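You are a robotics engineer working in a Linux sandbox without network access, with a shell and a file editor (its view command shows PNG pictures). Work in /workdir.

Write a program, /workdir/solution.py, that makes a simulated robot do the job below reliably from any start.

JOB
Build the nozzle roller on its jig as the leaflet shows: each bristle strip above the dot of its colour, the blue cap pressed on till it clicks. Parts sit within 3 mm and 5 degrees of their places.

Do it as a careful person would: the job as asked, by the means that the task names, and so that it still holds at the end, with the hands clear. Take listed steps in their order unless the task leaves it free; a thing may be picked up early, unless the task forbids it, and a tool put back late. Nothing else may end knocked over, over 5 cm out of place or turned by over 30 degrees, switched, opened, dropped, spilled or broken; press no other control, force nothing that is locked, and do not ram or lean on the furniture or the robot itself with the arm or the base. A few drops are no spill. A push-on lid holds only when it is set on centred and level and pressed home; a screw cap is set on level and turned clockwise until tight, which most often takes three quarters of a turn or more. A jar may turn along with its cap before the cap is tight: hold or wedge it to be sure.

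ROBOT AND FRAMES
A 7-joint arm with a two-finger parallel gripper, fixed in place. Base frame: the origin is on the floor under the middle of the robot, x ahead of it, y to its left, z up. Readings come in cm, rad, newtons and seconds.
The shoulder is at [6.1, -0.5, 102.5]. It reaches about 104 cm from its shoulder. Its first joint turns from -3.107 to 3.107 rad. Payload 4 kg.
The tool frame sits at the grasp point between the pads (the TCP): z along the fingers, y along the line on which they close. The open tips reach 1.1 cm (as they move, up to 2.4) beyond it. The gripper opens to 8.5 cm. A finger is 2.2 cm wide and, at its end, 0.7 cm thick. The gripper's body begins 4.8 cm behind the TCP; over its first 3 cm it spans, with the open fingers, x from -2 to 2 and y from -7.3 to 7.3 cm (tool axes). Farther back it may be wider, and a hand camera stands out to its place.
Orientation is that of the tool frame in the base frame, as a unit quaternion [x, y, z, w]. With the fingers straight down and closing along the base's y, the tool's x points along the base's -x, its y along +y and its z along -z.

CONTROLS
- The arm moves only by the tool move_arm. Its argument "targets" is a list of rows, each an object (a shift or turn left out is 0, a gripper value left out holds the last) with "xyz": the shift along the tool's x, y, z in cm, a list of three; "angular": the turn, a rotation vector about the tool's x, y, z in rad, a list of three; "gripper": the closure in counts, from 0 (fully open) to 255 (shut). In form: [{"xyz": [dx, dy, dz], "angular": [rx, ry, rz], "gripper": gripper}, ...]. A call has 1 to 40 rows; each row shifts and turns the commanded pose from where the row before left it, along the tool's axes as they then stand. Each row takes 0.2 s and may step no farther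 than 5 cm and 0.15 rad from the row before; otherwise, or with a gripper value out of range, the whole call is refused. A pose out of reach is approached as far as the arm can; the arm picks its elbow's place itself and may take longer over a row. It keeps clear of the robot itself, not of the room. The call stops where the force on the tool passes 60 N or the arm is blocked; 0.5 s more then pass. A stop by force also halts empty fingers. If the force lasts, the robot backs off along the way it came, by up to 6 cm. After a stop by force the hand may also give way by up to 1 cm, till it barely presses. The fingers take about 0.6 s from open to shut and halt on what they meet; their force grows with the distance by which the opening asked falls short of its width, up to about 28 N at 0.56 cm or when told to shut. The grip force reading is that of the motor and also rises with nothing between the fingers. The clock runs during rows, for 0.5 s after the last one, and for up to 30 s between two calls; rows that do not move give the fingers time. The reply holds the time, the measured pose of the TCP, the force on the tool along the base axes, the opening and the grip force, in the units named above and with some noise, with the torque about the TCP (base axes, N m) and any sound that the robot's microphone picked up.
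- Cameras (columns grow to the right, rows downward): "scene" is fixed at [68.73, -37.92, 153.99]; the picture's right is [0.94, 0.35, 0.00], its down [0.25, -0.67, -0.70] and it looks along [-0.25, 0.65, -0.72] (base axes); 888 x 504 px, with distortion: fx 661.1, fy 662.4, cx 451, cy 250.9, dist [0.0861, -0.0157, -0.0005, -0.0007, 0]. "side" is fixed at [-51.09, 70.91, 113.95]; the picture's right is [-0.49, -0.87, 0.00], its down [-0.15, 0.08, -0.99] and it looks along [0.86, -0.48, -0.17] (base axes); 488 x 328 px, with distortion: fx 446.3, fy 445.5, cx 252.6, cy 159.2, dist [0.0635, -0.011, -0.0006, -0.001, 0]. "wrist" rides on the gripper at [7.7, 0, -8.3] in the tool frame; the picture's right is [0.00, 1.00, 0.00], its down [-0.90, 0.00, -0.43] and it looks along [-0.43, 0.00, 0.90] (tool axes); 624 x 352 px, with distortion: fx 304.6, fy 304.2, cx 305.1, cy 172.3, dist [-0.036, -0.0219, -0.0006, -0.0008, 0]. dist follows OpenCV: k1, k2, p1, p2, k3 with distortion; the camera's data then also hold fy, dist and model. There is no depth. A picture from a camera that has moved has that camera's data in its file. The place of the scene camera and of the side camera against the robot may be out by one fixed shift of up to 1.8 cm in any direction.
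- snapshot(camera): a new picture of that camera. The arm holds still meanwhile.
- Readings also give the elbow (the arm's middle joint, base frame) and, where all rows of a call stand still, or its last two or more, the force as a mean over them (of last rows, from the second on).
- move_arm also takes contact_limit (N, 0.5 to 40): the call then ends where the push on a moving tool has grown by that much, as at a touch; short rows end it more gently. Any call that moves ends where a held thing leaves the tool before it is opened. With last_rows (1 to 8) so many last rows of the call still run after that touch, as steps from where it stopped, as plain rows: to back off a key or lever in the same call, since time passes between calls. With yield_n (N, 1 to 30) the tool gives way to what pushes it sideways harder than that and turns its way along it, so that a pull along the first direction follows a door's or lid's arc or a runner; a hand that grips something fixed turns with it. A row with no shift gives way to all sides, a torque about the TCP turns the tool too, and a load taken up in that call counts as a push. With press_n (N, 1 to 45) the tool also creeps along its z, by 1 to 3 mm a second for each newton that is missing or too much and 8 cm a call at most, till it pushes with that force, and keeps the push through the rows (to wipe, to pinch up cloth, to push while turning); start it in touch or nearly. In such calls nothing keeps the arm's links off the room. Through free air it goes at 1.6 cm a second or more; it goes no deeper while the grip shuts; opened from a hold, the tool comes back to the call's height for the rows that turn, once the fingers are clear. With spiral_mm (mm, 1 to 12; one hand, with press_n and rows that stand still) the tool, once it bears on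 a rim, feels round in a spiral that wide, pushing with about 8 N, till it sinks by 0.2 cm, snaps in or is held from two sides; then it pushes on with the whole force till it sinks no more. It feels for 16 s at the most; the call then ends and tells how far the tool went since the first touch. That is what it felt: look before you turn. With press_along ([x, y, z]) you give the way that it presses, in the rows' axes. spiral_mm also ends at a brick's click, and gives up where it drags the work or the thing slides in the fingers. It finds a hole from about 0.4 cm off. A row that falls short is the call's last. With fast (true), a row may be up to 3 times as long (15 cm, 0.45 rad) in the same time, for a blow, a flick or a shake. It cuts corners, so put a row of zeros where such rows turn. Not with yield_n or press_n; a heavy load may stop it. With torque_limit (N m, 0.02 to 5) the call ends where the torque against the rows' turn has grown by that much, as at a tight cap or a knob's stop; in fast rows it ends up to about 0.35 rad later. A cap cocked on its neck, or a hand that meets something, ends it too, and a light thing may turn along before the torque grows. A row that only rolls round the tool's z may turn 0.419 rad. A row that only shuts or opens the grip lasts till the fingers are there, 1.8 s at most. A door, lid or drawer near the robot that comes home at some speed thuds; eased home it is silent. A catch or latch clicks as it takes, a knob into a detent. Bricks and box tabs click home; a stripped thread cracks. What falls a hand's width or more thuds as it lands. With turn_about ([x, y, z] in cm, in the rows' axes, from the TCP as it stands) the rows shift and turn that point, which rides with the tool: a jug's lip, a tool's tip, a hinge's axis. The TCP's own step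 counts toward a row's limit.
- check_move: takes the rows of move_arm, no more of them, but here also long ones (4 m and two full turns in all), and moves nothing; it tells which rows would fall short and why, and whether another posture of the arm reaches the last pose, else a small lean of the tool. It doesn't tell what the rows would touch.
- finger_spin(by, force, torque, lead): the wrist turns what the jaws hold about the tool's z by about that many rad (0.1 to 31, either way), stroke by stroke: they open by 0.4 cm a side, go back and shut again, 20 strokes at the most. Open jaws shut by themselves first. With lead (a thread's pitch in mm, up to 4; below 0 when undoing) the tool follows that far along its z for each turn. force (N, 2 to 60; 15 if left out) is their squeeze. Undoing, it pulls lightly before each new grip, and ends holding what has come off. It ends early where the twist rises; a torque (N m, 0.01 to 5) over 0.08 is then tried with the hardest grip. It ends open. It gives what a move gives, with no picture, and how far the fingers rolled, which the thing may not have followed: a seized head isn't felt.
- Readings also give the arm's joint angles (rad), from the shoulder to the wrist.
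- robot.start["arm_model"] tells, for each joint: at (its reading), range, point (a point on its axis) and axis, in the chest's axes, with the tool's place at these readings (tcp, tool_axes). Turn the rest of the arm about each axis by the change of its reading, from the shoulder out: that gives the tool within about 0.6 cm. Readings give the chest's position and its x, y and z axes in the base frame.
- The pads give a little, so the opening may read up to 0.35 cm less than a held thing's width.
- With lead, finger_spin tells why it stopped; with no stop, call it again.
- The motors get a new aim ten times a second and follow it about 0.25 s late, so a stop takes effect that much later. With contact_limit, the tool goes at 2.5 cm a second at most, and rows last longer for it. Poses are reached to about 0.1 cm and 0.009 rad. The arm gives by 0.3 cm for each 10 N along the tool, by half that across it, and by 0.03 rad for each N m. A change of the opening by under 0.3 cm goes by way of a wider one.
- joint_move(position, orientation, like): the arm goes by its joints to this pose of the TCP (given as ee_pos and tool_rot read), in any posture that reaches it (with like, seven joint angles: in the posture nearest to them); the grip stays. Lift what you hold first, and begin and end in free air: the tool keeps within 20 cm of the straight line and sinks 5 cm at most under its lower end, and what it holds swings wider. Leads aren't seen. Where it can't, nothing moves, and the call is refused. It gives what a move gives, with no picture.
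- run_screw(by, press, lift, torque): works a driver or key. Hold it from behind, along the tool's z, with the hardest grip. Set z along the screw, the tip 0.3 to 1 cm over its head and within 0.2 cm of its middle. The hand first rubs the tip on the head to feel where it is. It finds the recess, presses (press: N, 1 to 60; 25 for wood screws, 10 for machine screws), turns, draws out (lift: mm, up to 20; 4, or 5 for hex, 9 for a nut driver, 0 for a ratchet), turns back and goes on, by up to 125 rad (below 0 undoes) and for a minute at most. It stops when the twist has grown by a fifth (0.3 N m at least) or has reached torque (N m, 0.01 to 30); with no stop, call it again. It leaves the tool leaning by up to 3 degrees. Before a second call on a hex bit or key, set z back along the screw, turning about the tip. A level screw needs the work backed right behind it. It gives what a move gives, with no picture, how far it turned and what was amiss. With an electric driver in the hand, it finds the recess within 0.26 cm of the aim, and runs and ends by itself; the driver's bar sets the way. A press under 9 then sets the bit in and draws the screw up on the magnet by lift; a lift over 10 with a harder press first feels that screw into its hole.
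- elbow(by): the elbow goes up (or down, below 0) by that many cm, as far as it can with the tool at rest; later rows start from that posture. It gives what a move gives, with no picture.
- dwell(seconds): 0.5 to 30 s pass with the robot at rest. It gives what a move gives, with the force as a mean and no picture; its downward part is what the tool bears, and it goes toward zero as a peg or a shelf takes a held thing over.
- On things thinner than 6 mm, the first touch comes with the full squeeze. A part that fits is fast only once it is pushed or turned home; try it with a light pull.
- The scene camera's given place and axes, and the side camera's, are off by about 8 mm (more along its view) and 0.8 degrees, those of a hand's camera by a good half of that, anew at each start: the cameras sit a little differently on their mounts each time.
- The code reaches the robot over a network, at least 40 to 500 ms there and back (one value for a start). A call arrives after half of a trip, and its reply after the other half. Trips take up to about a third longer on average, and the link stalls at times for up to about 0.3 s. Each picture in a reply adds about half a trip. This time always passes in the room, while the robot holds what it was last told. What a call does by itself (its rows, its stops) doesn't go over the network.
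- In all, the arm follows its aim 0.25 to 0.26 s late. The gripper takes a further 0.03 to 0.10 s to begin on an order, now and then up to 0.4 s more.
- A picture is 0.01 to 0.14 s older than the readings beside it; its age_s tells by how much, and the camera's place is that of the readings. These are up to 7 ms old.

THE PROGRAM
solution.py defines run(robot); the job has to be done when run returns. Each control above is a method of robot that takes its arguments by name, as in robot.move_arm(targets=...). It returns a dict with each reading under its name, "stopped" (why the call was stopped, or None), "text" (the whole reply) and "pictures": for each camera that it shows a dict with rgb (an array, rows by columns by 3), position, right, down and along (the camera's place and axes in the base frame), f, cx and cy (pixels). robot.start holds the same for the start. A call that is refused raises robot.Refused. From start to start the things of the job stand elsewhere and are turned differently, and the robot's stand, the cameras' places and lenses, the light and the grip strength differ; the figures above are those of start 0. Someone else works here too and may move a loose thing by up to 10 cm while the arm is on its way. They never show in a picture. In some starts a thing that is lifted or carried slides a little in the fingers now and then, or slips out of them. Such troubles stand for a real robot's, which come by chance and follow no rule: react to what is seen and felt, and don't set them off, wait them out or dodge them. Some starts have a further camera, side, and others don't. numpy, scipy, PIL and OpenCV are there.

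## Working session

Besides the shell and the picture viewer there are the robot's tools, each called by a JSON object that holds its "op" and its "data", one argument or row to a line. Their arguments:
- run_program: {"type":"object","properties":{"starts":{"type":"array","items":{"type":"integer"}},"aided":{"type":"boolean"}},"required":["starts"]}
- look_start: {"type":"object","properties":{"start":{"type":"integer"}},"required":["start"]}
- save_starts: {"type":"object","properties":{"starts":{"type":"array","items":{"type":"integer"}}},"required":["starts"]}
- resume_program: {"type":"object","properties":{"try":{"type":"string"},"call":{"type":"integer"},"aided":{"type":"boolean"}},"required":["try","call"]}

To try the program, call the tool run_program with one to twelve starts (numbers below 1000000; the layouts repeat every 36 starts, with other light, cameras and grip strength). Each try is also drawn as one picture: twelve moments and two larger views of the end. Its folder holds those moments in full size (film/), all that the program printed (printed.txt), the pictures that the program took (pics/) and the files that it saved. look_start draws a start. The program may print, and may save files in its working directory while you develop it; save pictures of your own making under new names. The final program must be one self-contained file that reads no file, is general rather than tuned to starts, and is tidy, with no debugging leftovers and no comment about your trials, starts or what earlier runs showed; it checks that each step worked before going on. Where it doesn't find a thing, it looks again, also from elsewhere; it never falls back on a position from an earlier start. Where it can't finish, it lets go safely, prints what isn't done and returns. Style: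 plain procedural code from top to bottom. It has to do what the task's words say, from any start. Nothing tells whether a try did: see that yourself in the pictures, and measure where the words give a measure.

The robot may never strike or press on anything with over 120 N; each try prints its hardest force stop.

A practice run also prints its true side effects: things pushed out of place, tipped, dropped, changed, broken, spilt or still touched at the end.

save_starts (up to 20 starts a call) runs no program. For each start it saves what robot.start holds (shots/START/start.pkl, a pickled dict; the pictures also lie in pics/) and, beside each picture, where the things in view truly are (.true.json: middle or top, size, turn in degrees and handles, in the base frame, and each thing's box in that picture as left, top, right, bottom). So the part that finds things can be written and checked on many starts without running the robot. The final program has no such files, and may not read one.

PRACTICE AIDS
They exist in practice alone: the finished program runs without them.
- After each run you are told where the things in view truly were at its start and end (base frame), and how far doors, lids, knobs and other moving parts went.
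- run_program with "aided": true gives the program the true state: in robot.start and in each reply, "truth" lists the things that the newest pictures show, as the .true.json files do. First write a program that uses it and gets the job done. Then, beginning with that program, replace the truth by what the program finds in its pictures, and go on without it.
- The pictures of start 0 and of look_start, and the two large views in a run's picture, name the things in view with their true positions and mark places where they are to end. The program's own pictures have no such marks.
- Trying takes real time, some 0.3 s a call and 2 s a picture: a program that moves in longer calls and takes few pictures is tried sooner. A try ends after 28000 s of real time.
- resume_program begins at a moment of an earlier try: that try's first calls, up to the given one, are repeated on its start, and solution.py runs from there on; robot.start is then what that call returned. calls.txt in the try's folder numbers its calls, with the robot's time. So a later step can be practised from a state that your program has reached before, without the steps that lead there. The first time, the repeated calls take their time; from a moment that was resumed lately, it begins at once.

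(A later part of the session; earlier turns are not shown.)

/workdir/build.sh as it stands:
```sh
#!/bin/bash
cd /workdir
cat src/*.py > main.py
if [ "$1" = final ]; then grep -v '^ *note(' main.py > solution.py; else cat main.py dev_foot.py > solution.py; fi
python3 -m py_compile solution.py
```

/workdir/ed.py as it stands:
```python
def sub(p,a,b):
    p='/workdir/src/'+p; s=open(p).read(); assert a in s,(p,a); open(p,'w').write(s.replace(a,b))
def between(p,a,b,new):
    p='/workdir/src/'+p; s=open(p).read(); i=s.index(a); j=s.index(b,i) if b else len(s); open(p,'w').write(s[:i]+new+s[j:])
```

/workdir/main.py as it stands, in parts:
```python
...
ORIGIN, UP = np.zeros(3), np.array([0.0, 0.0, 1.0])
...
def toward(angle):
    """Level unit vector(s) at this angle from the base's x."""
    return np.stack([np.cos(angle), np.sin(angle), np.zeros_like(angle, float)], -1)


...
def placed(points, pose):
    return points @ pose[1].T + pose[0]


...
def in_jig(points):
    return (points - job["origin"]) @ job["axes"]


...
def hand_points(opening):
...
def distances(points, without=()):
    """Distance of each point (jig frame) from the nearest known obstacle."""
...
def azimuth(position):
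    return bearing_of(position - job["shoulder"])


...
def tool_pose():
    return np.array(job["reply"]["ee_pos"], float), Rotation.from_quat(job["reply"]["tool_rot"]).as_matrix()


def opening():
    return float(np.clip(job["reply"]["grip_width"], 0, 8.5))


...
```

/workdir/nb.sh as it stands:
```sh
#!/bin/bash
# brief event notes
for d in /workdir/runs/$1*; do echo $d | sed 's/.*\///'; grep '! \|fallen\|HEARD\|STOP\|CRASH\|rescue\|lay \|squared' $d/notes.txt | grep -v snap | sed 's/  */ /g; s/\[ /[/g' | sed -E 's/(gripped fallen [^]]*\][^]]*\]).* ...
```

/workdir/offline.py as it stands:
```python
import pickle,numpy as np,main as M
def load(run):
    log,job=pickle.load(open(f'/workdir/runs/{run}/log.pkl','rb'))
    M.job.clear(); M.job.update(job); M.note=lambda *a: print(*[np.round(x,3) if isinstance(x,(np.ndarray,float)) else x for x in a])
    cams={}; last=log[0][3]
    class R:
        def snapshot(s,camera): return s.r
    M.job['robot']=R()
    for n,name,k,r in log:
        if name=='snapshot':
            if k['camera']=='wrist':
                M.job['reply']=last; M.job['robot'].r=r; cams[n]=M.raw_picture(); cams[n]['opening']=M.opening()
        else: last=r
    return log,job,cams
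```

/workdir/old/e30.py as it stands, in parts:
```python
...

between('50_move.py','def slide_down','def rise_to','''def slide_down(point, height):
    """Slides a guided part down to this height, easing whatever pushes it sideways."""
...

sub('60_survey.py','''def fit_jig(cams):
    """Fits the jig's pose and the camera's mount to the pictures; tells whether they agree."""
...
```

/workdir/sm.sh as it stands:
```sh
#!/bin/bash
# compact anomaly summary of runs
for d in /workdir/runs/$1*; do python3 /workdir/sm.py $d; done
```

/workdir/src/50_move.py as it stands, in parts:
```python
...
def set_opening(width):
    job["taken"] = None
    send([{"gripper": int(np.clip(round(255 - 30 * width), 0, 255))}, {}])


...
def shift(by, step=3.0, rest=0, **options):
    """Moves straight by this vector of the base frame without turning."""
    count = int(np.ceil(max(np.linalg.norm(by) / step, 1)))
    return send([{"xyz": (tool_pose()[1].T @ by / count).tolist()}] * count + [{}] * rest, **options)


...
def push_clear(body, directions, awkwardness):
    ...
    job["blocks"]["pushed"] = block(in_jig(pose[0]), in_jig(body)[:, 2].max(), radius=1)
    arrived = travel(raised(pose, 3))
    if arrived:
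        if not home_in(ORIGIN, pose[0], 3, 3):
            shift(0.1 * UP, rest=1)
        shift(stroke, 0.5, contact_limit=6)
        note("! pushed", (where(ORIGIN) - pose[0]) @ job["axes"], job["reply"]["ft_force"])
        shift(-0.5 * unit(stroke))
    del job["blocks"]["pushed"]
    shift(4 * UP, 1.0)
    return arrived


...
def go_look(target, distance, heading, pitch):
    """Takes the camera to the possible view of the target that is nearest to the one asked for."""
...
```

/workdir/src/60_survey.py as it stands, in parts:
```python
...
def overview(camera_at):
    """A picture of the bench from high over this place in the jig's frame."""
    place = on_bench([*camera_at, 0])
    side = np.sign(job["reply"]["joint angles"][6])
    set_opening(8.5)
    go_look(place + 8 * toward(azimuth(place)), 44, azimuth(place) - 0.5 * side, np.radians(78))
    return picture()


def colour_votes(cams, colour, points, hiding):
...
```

```bash
cd /workdir && cat > u53.py <<'EOF'
from offline import *
import sys
run,a,b=sys.argv[1],int(sys.argv[2]),int(sys.argv[3])
log,job=pickle.load(open(f'/workdir/runs/{run}/log.pkl','rb'))
M.job.clear(); M.job.update(job)
for n,name,kw,r in log[a:b+1]:
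    if name!='move_arm': print(n,name); continue
    M.job['reply']=r; p=M.tool_pose()
    pts=M.in_jig(M.placed(M.hand_points(M.opening()),p))
    near=min(job['blocks'],key=lambda k:M.distances(pts,set(job['blocks'])-{k}).min())
    print(n,len(kw['targets']),{a:np.round(b,2).tolist() for a,b in kw.items() if a!='targets'},M.in_jig(p[0]).round(1),'z',(p[1][:,2]@job['axes']).round(2),'y',(p[1][:,1]@job['axes']).round(2),(np.array(r['ft_force'])@job['axes']).round(0),r['grip_width'],near,M.distances(pts).min().round(1),(r['stopped'] or '')[:30],r.get('heard',''))
EOF
python3 u53.py 033_start18 275 285; sed -n '85,110p' runs/033_start18/notes.txt | sed 's/  */ /g' | cut -c1-150
```

```text
275 27 {} [7.9 7.  5.7] z [-0.23 -0.59 -0.78] y [-0.87  0.49 -0.11] [-0. -1. -1.] 0.0 leaflet 1.6  
276 5 {'contact_limit': 3} [7.8 6.7 4.8] z [-0.23 -0.59 -0.78] y [-0.87  0.49 -0.11] [-1. -0.  0.] 0.0 leaflet 1.3  
277 5 {'contact_limit': 3} [7.9 6.6 3.6] z [-0.23 -0.59 -0.78] y [-0.87  0.49 -0.11] [-0.  1.  1.] 0.0 rack 0.7  
278 4 {'contact_limit': 3} [7.8 6.8 2.9] z [-0.23 -0.59 -0.78] y [-0.87  0.49 -0.11] [ 0. -0.  0.] 0.0 rack -0.0  
279 20 {'contact_limit': 6} [ 7.9 -3.   3.1] z [-0.23 -0.59 -0.78] y [-0.87  0.49 -0.11] [0. 1. 3.] 0.0 strip 2 0.4  
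280 1 {} [ 7.8 -2.6  2.9] z [-0.23 -0.59 -0.78] y [-0.87  0.49 -0.11] [ 0. -1. -0.] 0.0 strip 2 0.3  
281 4 {} [ 7.8 -2.6  7. ] z [-0.23 -0.59 -0.78] y [-0.87  0.49 -0.11] [ 0. -1. -0.] 0.0 strip 2 0.4  
282 2 {} [ 8.1 -2.7  6.9] z [-0.22 -0.59 -0.78] y [-0.87  0.49 -0.12] [ 6. -3. -2.] 8.42 strip 2 -0.4  
283 28 {} [-14.1 -15.9  31.2] z [ 0.02 -0.01 -1.  ] y [ 0.28  0.96 -0.  ] [-0. -0.  0.] 8.54 shaft 19.5  thud
284 4 {} [-13.9 -16.4  31. ] z [ 0.02 -0.   -1.  ] y [0.29 0.96 0.  ] [-0.  0. -0.] 8.54 shaft 19.6  
285 snapshot
[322 745s] depth 1.108 [ 0.05 -0.056 -1.108] [-2.521 2.033 0.8 ]
[323 748s] slid -0.568 [-0.1, -1.1, -0.3] 2.76
[331 762s] ! disc lost pulley
[349 800s] discs 6 {'pulley': (0.55, [25.8, 28.3, 0.0]), 'bearing': (0.88, [-15.7, 0.2, 0.0]), 'cap': (1.0, [-5.6, -13.1, 0.0])} [-23.5 -22. ]
[359 836s] ! inspected pulley 0.271 [25.861 27.534 1.203] [0.479 0.001 0.878]
[374 867s] discs 5 {'pulley': (0.59, [4.3, -3.8, 1.2]), 'bearing': (0.93, [-15.7, 0.2, 0.0]), 'cap': (1.0, [-5.7, -13.2, 0.0])} [-27. -22.]
[384 891s] ! inspected pulley 0.476 [ 4.228 -4.189 0.6 ] [0. 0. 1.]
[402 928s] discs 6 {'pulley': (0.55, [25.9, 23.7, 0.0]), 'bearing': (0.82, [-15.6, 0.3, 0.0]), 'cap': (1.0, [-5.6, -13.1, 0.0])} [-23.5 -22. ]
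[412 963s] ! inspected pulley 0.361 [26.175 23.647 1.41 ] [1. 0.002 0. ]
[430 1003s] discs 6 {'pulley': (0.53, [25.6, 32.0, 0.0]), 'bearing': (0.97, [-15.7, 0.2, 0.0]), 'cap': (1.0, [-5.7, -13.2, 0.0])} [-26.5 -22. ]
[440 1023s] ! inspected pulley 0.24 [25.986 30.637 1.203] [0.479 0.001 0.878]
[461 1073s] discs 7 {'pulley': (0.42, [-1.4, 5.7, 0.0]), 'bearing': (0.95, [-15.7, 0.2, 0.0]), 'cap': (1.0, [-5.7, -13.2, 0.0])} [-27. -22.]
[471 1104s] ! inspected pulley 0.429 [-0.867 4.237 0.6 ] [0. 0. 1.]
[493 1152s] discs 7 {'pulley': (0.45, [25.9, 25.3, 0.0]), 'bearing': (0.88, [-15.6, 0.2, 0.0]), 'cap': (1.0, [-5.6, -13.1, 0.0])} [-24. -25.5]
[504 1190s] ! inspected pulley 0.351 [25.689 25.144 1.203] [0.479 0.001 0.878]
[526 1244s] discs 7 {'pulley': (0.42, [4.3, -3.7, 1.2]), 'bearing': (0.97, [-15.7, 0.2, 0.0]), 'cap': (1.0, [-5.7, -13.2, 0.0])} [-26.5 -22. ]
[536 1270s] ! inspected pulley 0.479 [ 4.153 -4.194 0.6 ] [0. 0. 1.]
[555 1311s] discs 6 {'pulley': (0.49, [25.7, 30.4, 0.0]), 'bearing': (0.88, [-15.7, 0.2, 0.0]), 'cap': (1.0, [-5.6, -13.1, 0.0])} [-23.5 -22. ]
[565 1336s] ! inspected pulley 0.244 [25.919 29.135 1.203] [0.479 0.001 0.878]
[588 1394s] discs 7 {'pulley': (0.43, [-13.4, 15.2, 3.6]), 'bearing': (0.96, [-15.7, 0.2, 0.0]), 'cap': (1.0, [-5.7, -13.2, 0.0])} [-26.5 -22. ]
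[598 1423s] ! inspected pulley 0.414 [-11.979 13.828 4.962] [0.966 0.26 0. ]
[598 1423s] ! stopped the pulley could not be fitted
```

```bash
cd /workdir && cat > p.py <<'EOF'
from ed import *
sub('60_survey.py','''    set_opening(8.5)
    go_look(place + 8 * toward(azimuth(place)), 44, azimuth(place) - 0.5 * side, np.radians(78))
''','''    go_look(place + 8 * toward(azimuth(place)), 44, azimuth(place) - 0.5 * side, np.radians(78))
    if opening() < 8:
        set_opening(8.5)
''')
sub('50_move.py','''    del job["blocks"]["pushed"]
    shift(4 * UP, 1.0)
''','''    del job["blocks"]["pushed"]
    shift(3 * UP, 1.0)
''')
EOF
python3 p.py; ./build.sh; grep -n 'taken' src/*.py
```

```text
src/50_move.py:24:    job["taken"] = None
src/50_move.py:137:    """Sets a part that is still in the fingers down where it was taken."""
src/50_move.py:138:    if job["taken"] and opening() > 0.2:
src/50_move.py:139:        pose, carried = job["taken"]
src/70_strips.py:94:    job["taken"] = tool_pose(), placed(strip_body(), held)
src/80_discs.py:198:    job["taken"] = tool_pose(), placed(disc_body(name), held)
src/85_fallen.py:171:    """Lays the held strip on its side on a clear part of the bench, turned so that it can be taken to its slot."""
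src/85_fallen.py:182:    best = np.inf, job["taken"][0]
src/85_fallen.py:216:    job["taken"] = tool_pose(), placed(strip_body(), held)
src/87_astray.py:87:        job["taken"] = tool_pose(), carried
src/90_run.py:59:    job.update(robot=robot, reply=robot.start, heard="", taken=None, dice=np.random.default_rng(0), mount=np.zeros(6))
```

{"op": "run_program", "data": {
  "starts": [126,137,140,142,112,117]
}}

```text
start 126: the program ran to its end; ended at 921 s after 392 calls; force stops 0; side effects: none; picture: runs/034_start126/film.png
truly, at the start (base frame, cm): yellow bristle strip middle [48.4, 16.6, 78.5], turned -45.0 degrees; green bristle strip middle [55.5, 23.7, 78.5], turned -45.0 degrees; yellow bristle strip middle [59.0, 27.2, 78.5], turned -45.0 degrees; green bristle strip middle [52.0, 20.2, 78.5], turned -45.0 degrees; red thread guard middle [79.1, 8.8, 72.4], turned 121.0 degrees; white toothed pulley middle [69.9, 22.0, 72.6], turned 102.0 degrees; sealed bearing middle [55.2, 4.6, 72.4], turned -135.0 degrees; blue bearing cap middle [71.8, 2.2, 72.9], turned -19.0 degrees
truly, at the end (base frame, cm): yellow bristle strip middle [64.9, 17.0, 80.2], turned 136.0 degrees; green bristle strip middle [64.9, 14.1, 80.2], turned -136.0 degrees; yellow bristle strip middle [67.9, 14.1, 80.2], turned -47.0 degrees; green bristle strip middle [68.0, 17.0, 80.1], turned 46.0 degrees; red thread guard middle [66.5, 15.5, 86.6], turned 125.0 degrees; white toothed pulley middle [66.5, 15.5, 87.7], turned 92.0 degrees; sealed bearing middle [66.5, 15.6, 88.7], turned -129.0 degrees; blue bearing cap middle [66.5, 15.6, 89.4], turned -10.0 degrees; leaflet middle [80.6, 30.2, 86.8], turned -45.0 degrees; red scrap tray middle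 [40.9, 31.0, 73.2], turned -45.0 degrees; electric cross screwdriver middle [45.2, 50.9, 87.9], turned -45.0 degrees
truly, parts that move: way bar (green end pushed in: it drives in; red: o slides from -5 (shut) to 5 (open) mm: -5 at the start, -5 to -5 on the way, -5 at the end; electric cross screwdriver shaft turns from 0 (shut) to 360 (open) degrees: 0 at the start, 0 to 0 on the way, 0 at the end
The roller is built.

start 137: the program ran to its end; ended at 900 s after 416 calls; force stops 0; side effects: none; picture: runs/034_start137/film.png
truly, at the start (base frame, cm): yellow bristle strip middle [41.4, 30.8, 78.5], turned -45.0 degrees; green bristle strip middle [48.4, 37.8, 78.5], turned -45.0 degrees; yellow bristle strip middle [52.0, 41.4, 78.5], turned -45.0 degrees; green bristle strip middle [44.9, 34.3, 78.5], turned -45.0 degrees; red thread guard middle [47.0, 19.9, 72.4], turned -57.0 degrees; white toothed pulley middle [72.5, 19.7, 72.6], turned -90.0 degrees; sealed bearing middle [62.3, 19.5, 72.4], turned 90.0 degrees; blue bearing cap middle [56.8, 6.8, 72.9], turned -105.0 degrees; red belt middle [19.0, 49.4, 74.1], turned -45.0 degrees; red scrap tray middle [33.8, 45.1, 73.2], turned -45.0 degrees; electric cross screwdriver middle [38.1, 65.0, 87.9], turned -45.0 degrees; purple roller middle [3.5, 60.4, 74.3], turned -45.0 degrees
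truly, at the end (base frame, cm): yellow bristle strip middle [57.9, 31.2, 80.1], turned 135.0 degrees; green bristle strip middle [57.9, 28.2, 80.1], turned -136.0 degrees; yellow bristle strip middle [60.8, 28.2, 80.2], turned -45.0 degrees; green bristle strip middle [60.9, 31.2, 80.1], turned 45.0 degrees; red thread guard middle [59.4, 29.7, 86.6], turned -82.0 degrees; white toothed pulley middle [59.4, 29.7, 87.7], turned -80.0 degrees; sealed bearing middle [59.4, 29.7, 88.7], turned 76.0 degrees; blue bearing cap middle [59.4, 29.7, 89.4], turned -93.0 degrees; leaflet middle [69.1, 44.8, 86.8], turned -40.0 degrees; red scrap tray middle [33.8, 45.1, 73.2], turned -45.0 degrees; electric cross screwdriver middle [38.1, 65.0, 87.9], turned -45.0 degrees
truly, parts that move: way bar (green end pushed in: it drives in; red: o slides from -5 (shut) to 5 (open) mm: -5 at the start, -5 to -5 on the way, -5 at the end; electric cross screwdriver shaft turns from 0 (shut) to 360 (open) degrees: 0 at the start, 0 to 0 on the way, 0 at the end
The roller is built.

start 140: the program ran to its end; ended at 625 s after 269 calls; force stops 0; side effects: none; picture: runs/034_start140/film.png
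truly, at the start (base frame, cm): yellow bristle strip middle [37.8, 34.3, 78.5], turned -45.0 degrees; green bristle strip middle [44.9, 41.4, 78.5], turned -45.0 degrees; yellow bristle strip middle [48.4, 44.9, 78.5], turned -45.0 degrees; green bristle strip middle [41.4, 37.8, 78.5], turned -45.0 degrees; red thread guard middle [60.2, 21.0, 72.4], turned -129.0 degrees; white toothed pulley middle [38.0, 23.5, 72.6], turned 180.0 degrees; sealed bearing middle [66.9, 24.4, 72.4], turned -108.0 degrees; blue bearing cap middle [62.9, 27.5, 72.9], turned -143.0 degrees
truly, at the end (base frame, cm): yellow bristle strip middle [54.4, 34.7, 80.2], turned 135.0 degrees; green bristle strip middle [54.3, 31.8, 80.2], turned -135.0 degrees; yellow bristle strip middle [57.3, 31.7, 80.2], turned -45.0 degrees; green bristle strip middle [57.3, 34.7, 80.2], turned 45.0 degrees; red thread guard middle [55.8, 33.2, 86.6], turned -124.0 degrees; white toothed pulley middle [55.9, 33.2, 87.7], turned 170.0 degrees; sealed bearing middle [55.9, 33.2, 88.7], turned -93.0 degrees; blue bearing cap middle [55.9, 33.2, 89.4], turned -120.0 degrees; leaflet middle [61.8, 52.0, 86.8], turned -44.0 degrees; red scrap tray middle [30.3, 48.7, 73.2], turned -45.0 degrees; electric cross screwdriver middle [34.6, 68.5, 87.9], turned -45.0 degrees
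truly, parts that move: way bar (green end pushed in: it drives in; red: o slides from -5 (shut) to 5 (open) mm: -5 at the start, -5 to -5 on the way, -5 at the end; electric cross screwdriver shaft turns from 0 (shut) to 360 (open) degrees: 0 at the start, 0 to 0 on the way, 0 at the end
The roller is built.

start 142: the program ran to its end; ended at 854 s after 392 calls; force stops 0; side effects: none; picture: runs/034_start142/film.png
truly, at the start (base frame, cm): yellow bristle strip middle [41.4, 37.8, 78.5], turned -45.0 degrees; green bristle strip middle [48.4, 44.9, 78.5], turned -45.0 degrees; yellow bristle strip middle [52.0, 48.4, 78.5], turned -45.0 degrees; green bristle strip middle [44.9, 41.4, 78.5], turned -45.0 degrees; red thread guard middle [61.5, 12.1, 72.4], turned -84.0 degrees; white toothed pulley middle [70.9, 23.7, 72.6], turned -81.0 degrees; sealed bearing middle [66.2, 30.4, 72.4], turned 165.0 degrees; blue bearing cap middle [47.7, 20.9, 72.9], turned -143.0 degrees
truly, at the end (base frame, cm): yellow bristle strip middle [57.9, 38.3, 80.1], turned 135.0 degrees; green bristle strip middle [57.9, 35.3, 80.2], turned -135.0 degrees; yellow bristle strip middle [60.9, 35.3, 80.2], turned -45.0 degrees; green bristle strip middle [60.9, 38.2, 80.2], turned 45.0 degrees; red thread guard middle [59.4, 36.8, 86.6], turned -88.0 degrees; white toothed pulley middle [59.4, 36.8, 87.7], turned -25.0 degrees; sealed bearing middle [59.4, 36.8, 88.7], turned -175.0 degrees; blue bearing cap middle [59.4, 36.8, 89.4], turned -128.0 degrees; leaflet middle [64.4, 56.5, 86.8], turned -46.0 degrees; red scrap tray middle [33.8, 52.2, 73.2], turned -45.0 degrees; electric cross screwdriver middle [38.1, 72.1, 87.9], turned -45.0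 degrees
truly, parts that move: way bar (green end pushed in: it drives in; red: o slides from -5 (shut) to 5 (open) mm: -5 at the start, -5 to -5 on the way, -5 at the end; electric cross screwdriver shaft turns from 0 (shut) to 360 (open) degrees: 0 at the start, 0 to 0 on the way, 0 at the end
The roller is built.

start 112: the program ran to its end; ended at 516 s after 269 calls; force stops 0; side effects: none; picture: runs/034_start112/film.png
truly, at the start (base frame, cm): yellow bristle strip middle [44.9, 34.3, 78.5], turned -45.0 degrees; green bristle strip middle [52.0, 41.4, 78.5], turned -45.0 degrees; yellow bristle strip middle [55.5, 44.9, 78.5], turned -45.0 degrees; green bristle strip middle [48.4, 37.8, 78.5], turned -45.0 degrees; red thread guard middle [53.9, 24.6, 72.4], turned 64.0 degrees; white toothed pulley middle [65.7, 42.3, 72.6], turned 1.0 degrees; sealed bearing middle [64.7, 11.5, 72.4], turned 70.0 degrees; blue bearing cap middle [68.8, 21.8, 72.9], turned 62.0 degrees
truly, at the end (base frame, cm): yellow bristle strip middle [64.5, 31.8, 80.2], turned -44.0 degrees; green bristle strip middle [64.5, 34.7, 80.1], turned 44.0 degrees; yellow bristle strip middle [61.5, 34.8, 80.2], turned 134.0 degrees; green bristle strip middle [61.4, 31.8, 80.2], turned -135.0 degrees; red thread guard middle [62.9, 33.3, 86.6], turned 101.0 degrees; white toothed pulley middle [62.9, 33.3, 87.7], turned -45.0 degrees; sealed bearing middle [62.9, 33.3, 88.7], turned 49.0 degrees; blue bearing cap middle [62.9, 33.2, 89.4], turned 58.0 degrees; leaflet middle [74.9, 47.6, 86.8], turned -48.0 degrees; red scrap tray middle [37.3, 48.6, 73.2], turned -45.0 degrees; electric cross screwdriver middle [41.7, 68.5, 87.9], turned -45.0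 degrees; way bar (green end pushed in: it drives in; red: o middle [42.0, 68.9, 82.8], slid to -0.5 (shut -0.5, open 0.5)
truly, parts that move: way bar (green end pushed in: it drives in; red: o slides from -5 (shut) to 5 (open) mm: -5 at the start, -5 to -5 on the way, -5 at the end; electric cross screwdriver shaft turns from 0 (shut) to 360 (open) degrees: 0 at the start, 0 to 0 on the way, 0 at the end
The roller is built.

start 117: the program ran to its end; ended at 723 s after 366 calls; force stops 0; side effects: none; picture: runs/034_start117/film.png
truly, at the start (base frame, cm): yellow bristle strip middle [62.6, 11.7, 78.5], turned -135.0 degrees; green bristle strip middle [69.6, 4.6, 78.5], turned -135.0 degrees; yellow bristle strip middle [73.2, 1.1, 78.5], turned -135.0 degrees; green bristle strip middle [66.1, 8.1, 78.5], turned -135.0 degrees; red thread guard middle [52.1, -3.3, 72.4], turned -156.0 degrees; white toothed pulley middle [52.9, 7.5, 72.6], turned 120.0 degrees; sealed bearing middle [65.0, -16.1, 72.4], turned 122.0 degrees; blue bearing cap middle [50.1, -12.8, 72.9], turned 120.0 degrees
truly, at the end (base frame, cm): yellow bristle strip middle [63.1, -4.9, 80.2], turned 43.0 degrees; green bristle strip middle [60.0, -4.9, 80.2], turned 135.0 degrees; yellow bristle strip middle [60.0, -7.9, 80.1], turned -134.0 degrees; green bristle strip middle [63.0, -7.9, 80.2], turned -46.0 degrees; red thread guard middle [61.5, -6.4, 86.6], turned -166.0 degrees; white toothed pulley middle [61.5, -6.3, 87.7], turned 96.0 degrees; sealed bearing middle [61.5, -6.4, 88.7], turned 83.0 degrees; blue bearing cap middle [61.5, -6.4, 89.4], turned 114.0 degrees; leaflet middle [76.1, -20.5, 86.8], turned -135.0 degrees; red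 scrap tray middle [76.9, 19.2, 73.2], turned -135.0 degrees; electric cross screwdriver middle [96.8, 14.9, 87.9], turned -135.0 degrees
truly, parts that move: way bar (green end pushed in: it drives in; red: o slides from -5 (shut) to 5 (open) mm: -5 at the start, -5 to -5 on the way, -5 at the end; electric cross screwdriver shaft turns from 0 (shut) to 360 (open) degrees: 0 at the start, 0 to 0 on the way, 0 at the end
The roller is built.
```

```bash
cd /workdir; ./nb.sh 034; ./sm.sh 034 | cut -c1-200 | head -50
```

```text
034_start112
240 squared 0.45 [-0.8, -1.6, -0.7] 0.25
248 squared 0.37 [-0.3, -0.4, 0.6] 0.25
256 squared 0.44 [-0.7, -0.5, 0.1] 0.25
264 squared 0.45 [-0.7, 0.3, 0.5] 0.25
034_start117
37 STOP stopped in row 6: the held thing left the tool [-12. 12.4 17. ]
44 ! strip not in 0
63 fallen 0.89 0.00 [-12.08 13.40 6.60] [-0.00 -0.00 1. ] -0.00
63 rescue 0. 0.42 1.3 True [1.7 -0. 12.91] [0.00 0.00 -1. ]
70 gripped fallen 0.4 [-0.4, 0.1, -0.2] [-0.10 -0.09 0.07]
132 STOP stopped in row 22: the held thing left the tool [4.2 0.3 32.1]
132 HEARD thud
138 ! strip not in 0
158 fallen 0.86 0.01 [-0.41 4.54 7.16] [0.00 -0.00 1. ] -0.00
158 rescue 1.24 0.82 1.3 True [-1.24 0. 11.64] [0.55 -0.31 -0.77 ]
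166 gripped fallen 0.84 [0.1, 0.3, 1.4] [-0.17 -0.12 -0.14 ]
338 squared 0.43 [-2.8, 0.9, -0.2] 0.25
347 squared 0.44 [0.5, -0.2, -0.3] 0.25
355 squared 0.45 [0.9, -0.6, 0.4] 0.25
363 squared 0.41 [0.2, -1.3, 0.2] 0.25
034_start126
82 STOP stopped in row 31: the held thing left the tool [-0.1 5.2 31.9]
82 HEARD thud
88 ! strip not in 0
107 fallen 0.90 0.04 [-5.55 7.16 0.49] [0.96 0.27 0.01] 0.00
107 rescue 4.12 2.3 1.3 False [1.15 2.18 1.94] [-0.00 -0.00 -1. ]
114 gripped fallen 2.37 [-1.0, 0.0, 0.0] [-0.04 -0.04 -0.09]
115 lay 0.26 [-12.11 -6.12 2.53] [0.01 0.01 -1. ]
120 ! strip not in 1
139 fallen 0.92 0.05 [-15.17 -9.11 0.35] [-0.70 -0.70 -0.00] -0.05
139 rescue 0.08 2.3 1.3 True [1.15 2.31 11.19] [0.45 0.45 -0.76]
145 gripped fallen 2.33 [0.3, 0.4, 2.1] [0.08 -0.04 0.01]
256 ! inspected pulley 0.92 [6.94 2.13 0.6 ] [0. 0. 1.]
256 ! push -13.37 [7.78 6.45 2.71] [-0. -11. 0.] [-0.22 -0.43 -0.87]
262 ! pushed [0.01 -11.09 -0.05] [-0.2, -0.4, 0.5]
283 ! inspected pulley 0.88 [6.08 -7.30 0.6 ] [0. 0. 1.]
364 squared 0.46 [0.1, 0.1, 1.9] 0.25
372 squared 0.42 [0.1, -0.2, 1.0] 0.25
381 squared 0.44 [2.6, 1.6, -0.4] 0.25
389 squared 0.45 [0.3, 0.1, 0.2] 0.25
034_start137
82 STOP stopped in row 33: the held thing left the tool [0.1 4.7 32.1]
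82 HEARD thud
88 ! strip not in 0
109 fallen 0.89 0.03 [3.36 0.74 1.67 ] [0.37 -0.92 -0.00] -0.08
109 rescue 7.13 2.3 1.3 False [1.15 2.36 1.94] [-0.09 0.24 -0.96]
115 gripped fallen 2.35 [-0.4, -0.9, -1.4] [-0.02 0.01 0.04]
116 lay 1.57 [-9.98 -5.16 2.86] [-0.06 -0.25 -0.96]
121 ! strip not in 1
140 fallen 0.91 0.05 [-11.07 -9.31 0.35] [0.28 0.96 0. ] -0.00
140 rescue 0.96 2.3 1.3 True [1.15 2.31 11.19] [0.18 0.61 -0.76]
147 gripped fallen 2.36 [1.0, -0.5, 2.6] [0.12 0.04 -0.01]
274 STOP stopped in row 1: the held thing left the tool [-5.1 -9.2 4.5]
282 ! disc lost bearing
301 ! inspected bearing 0.87 [-4.96 -9.14 0.4 ] [0. 0. 1.]
332 ! inspected bearing 0.89 [-13.44 -12.56 0.4 ] [0. 0. 1.]
388 squared 0.44 [0.1, 0.2, 0.2] 0.25
396 squared 0.38 [0.1, -0.4, 0.9] 0.25
405 squared 0.38 [-0.1, -0.2, -0.3] 0.25
413 squared 0.44 [-0.9, -0.1, -0.1] 0.25
034_start140
241 squared 0.46 [-0.2, -0.6, -0.4] 0.25
249 squared 0.4 [0.2, 0.0, 0.8] 0.25
258 squared 0.41 [0.4, -0.3, -0.2] 0.25
266 squared 0.4 [-0.3, -0.3, 0.2] 0.25
034_start142
36 STOP stopped in row 29: the held thing left the tool [-3.1 6.5 32.1]
36 HEARD thud
42 ! strip not in 0
63 fallen 0.93 0.04 [-8.10 1.81 0.41 ] [0.14 0.98 -0. ] -0.19
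63 rescue 5.94 2.3 0.6 False [1.15 2.18 0.44] [-0.00 -0.01 -1. ]
70 gripped fallen 2.39 [0.0, -1.0, 1.3] [-0.09 0.08 0.04]
71 lay 5.30 [-11.62 -0.79 2.67] [0.00 0.01 -1. ]
75 ! strip not in 1
94 fallen 0.94 0.06 [-12.93 -6.03 0.32] [0.25 0.96 0.00] -0.18
94 rescue 5.32 2.3 1.3 True [1.15 2.15 11.62 ] [0.19 0.74 -0.63]
101 gripped fallen 2.33 [0.2, 0.7, 1.1] [0.09 -0.04 0.04]
255 STOP stopped in row 18: the held thing left the tool [-0.5 -4.2 22.9]
255 HEARD thud
262 ! disc lost pulley
281 ! inspected pulley 0.87 [-0.72 -12.88 0.6 ] [0. 0. 1.]
364 squared 0.41 [0.8, 0.1, -1.1] 0.25
372 squared 0.41 [-0.3, 0.4, -1.1] 0.25
381 squared 0.41 [0.7, 0.6, 0.2] 0.25
389 squared 0.4 [0.3, -0.8, 0.1] 0.25
034_start112 509s z [72.07, 72.01] felt [-0.06, -0.01, -0.02, -0.01, -0.01, -0.01, -0.02, -0.02, -0.02]
  187 disc fit bearing 0.174 0.146 [-0.4 0.233 -0. ] [0. 0. 0.]
  187 disc fit bearing 0.111 0.229 [-0.867 -0.463 -0. ] [-0. 0. 0.]
  195 disc fit bearing 0.962 0.417 [-0.069 0.045 0.004] [ 0. -0.001 0. ]
034_start117 717s z [72.05, 71.98] felt [-0.07, 0.0, -0.02, -0.01, 0.0, 0.02, 0.03, 0.0, 0.01]
  37 STOP stopped in row 6: the held thing left the tool [-12. 12.4 17. ]
  44 ! strip not in 0
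  63 fallen 0.89 0.004 [-12.081 13.402 6.602] [-0.004 -0.002 1. ] -0.003
  63 rescue 0. 0.42 1.3 True [ 1.7 -0. 12.912] [ 0.004 0.002 -1. ]
  78 depth 0.061 [ 0.063 0.014 -0.061] [-0.211 -0.213 0.5 ]
  87 slid -0.523 [0.0, 0.1, -0.4] 0.4
  132 STOP stopped in row 22: the held thing left the tool [ 4.2 0.3 32.1]
  132 HEARD thud
  138 ! strip not in 0
  158 fallen 0.867 0.016 [-0.415 4.542 7.168] [ 0.005 -0.003 1. ] -0.007
  158 rescue 1.247 0.82 1.3 True [-1.248 0. 11.646] [ 0.557 -0.312 -0.77 ]
  177 slid -0.499 [3.2, -0.9, 0.4] 0.84
  200 strip fit 0 0.677 0.018 0.672 [-0.129 -0.034 -0.577] [ 0.001 -0.046 0. ]
  207 depth -0.069 [0.016 0.152 0.069] [-0.425 0.14 0.9 ]
  297 depth 0.205 [ 0.08 0.022 -0.205] [-0.533 0.077 -0.2 ]
  298 spiral [ 0.026 0.022 -1.694]
  323 depth 0.838 [-0.002 -0.019 -0.838] [-0.09 0.438 -0.8 ]
034_start126 915s z [71.96, 72.0] felt [0.04, -0.02, -0.03, -0.02, -0.01, 0.0, 0.03, 0.01, -0.02]
  82 STOP stopped in row 31: the held thing left the tool [-0.1 5.2 31.9]
  82 HEARD thud
  88 ! strip not in 0
  107 fallen 0.907 0.044 [-5.551 7.168 0.491] [0.962 0.274 0.012] 0.001
  107 rescue 4.127 2.3 1.3 False [1.15 2.184 1.942] [-0.006 -0.002 -1. ]
  115 lay 0.26 [-12.117 -6.121 2.536] [ 0.012 0.012 -1. ]
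  120 ! strip not in 1
  139 fallen 0.927 0.051 [-15.179 -9.11 0.357] [-0.707 -0.707 -0.001] -0.056
  139 rescue 0.084 2.3 1.3 True [ 1.15 2.314 11.191] [ 0.455 0.455 -0.765]
  148 aslant 0.79 [ 0.257 -0.128 -0.267] [ 0.01 0.035 -0.001]
  155 depth -0.033 [-0.013 -0.032 0.033] [-0.707 -0.141 0.8 ]
  236 plan pulley [7.021 2.079 0. ] (inf, None)
  256 ! inspected pulley 0.929 [6.942 2.13 0.6 ] [0. 0. 1.]
  256 plan pulley [6.942 2.13 0. ] (inf, None)
  256 plan pulley [ 6.942 14.13 0. ] (inf, None)
  256 ! push -13.377 [7.787 6.457 2.719] [ -0. -11. 0.] [-0.221 -0.435 -0.873]
  262 ! pushed [ 0.012 -11.091 -0.059] [-0.2, -0.4, 0.5]
  283 ! inspected pulley 0.885 [ 6.081 -7.305 0.6 ] [0. 0. 1.]
  311 disc fit bearing 0.903 1. [ 0.323 0.005 -0.001] [-0. 0. 0.]
  349 depth 0.836 [-0.048 0.011 -0.836] [1.131 0. 1.5 ]
034_start137 894s z [71.93, 71.99] felt [0.07, 0.01, -0.01, -0.01, 0.02, 0.02, 0.02, -0.01, -0.01]
  82 STOP stopped in row 33: the held thing left the tool [ 0.1 4.7 32.1]
  82 HEARD thud
  88 ! strip not in 0
  109 fallen 0.892 0.033 [3.368 0.747 1.67 ] [ 0.375 -0.927 -0.003] -0.08
  109 rescue 7.132 2.3 1.3 False [1.15 2.369 1.945] [-0.098 0.242 -0.965]
  116 lay 1.578 [-9.981 -5.163 2.862] [-0.066 -0.25 -0.966]
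```

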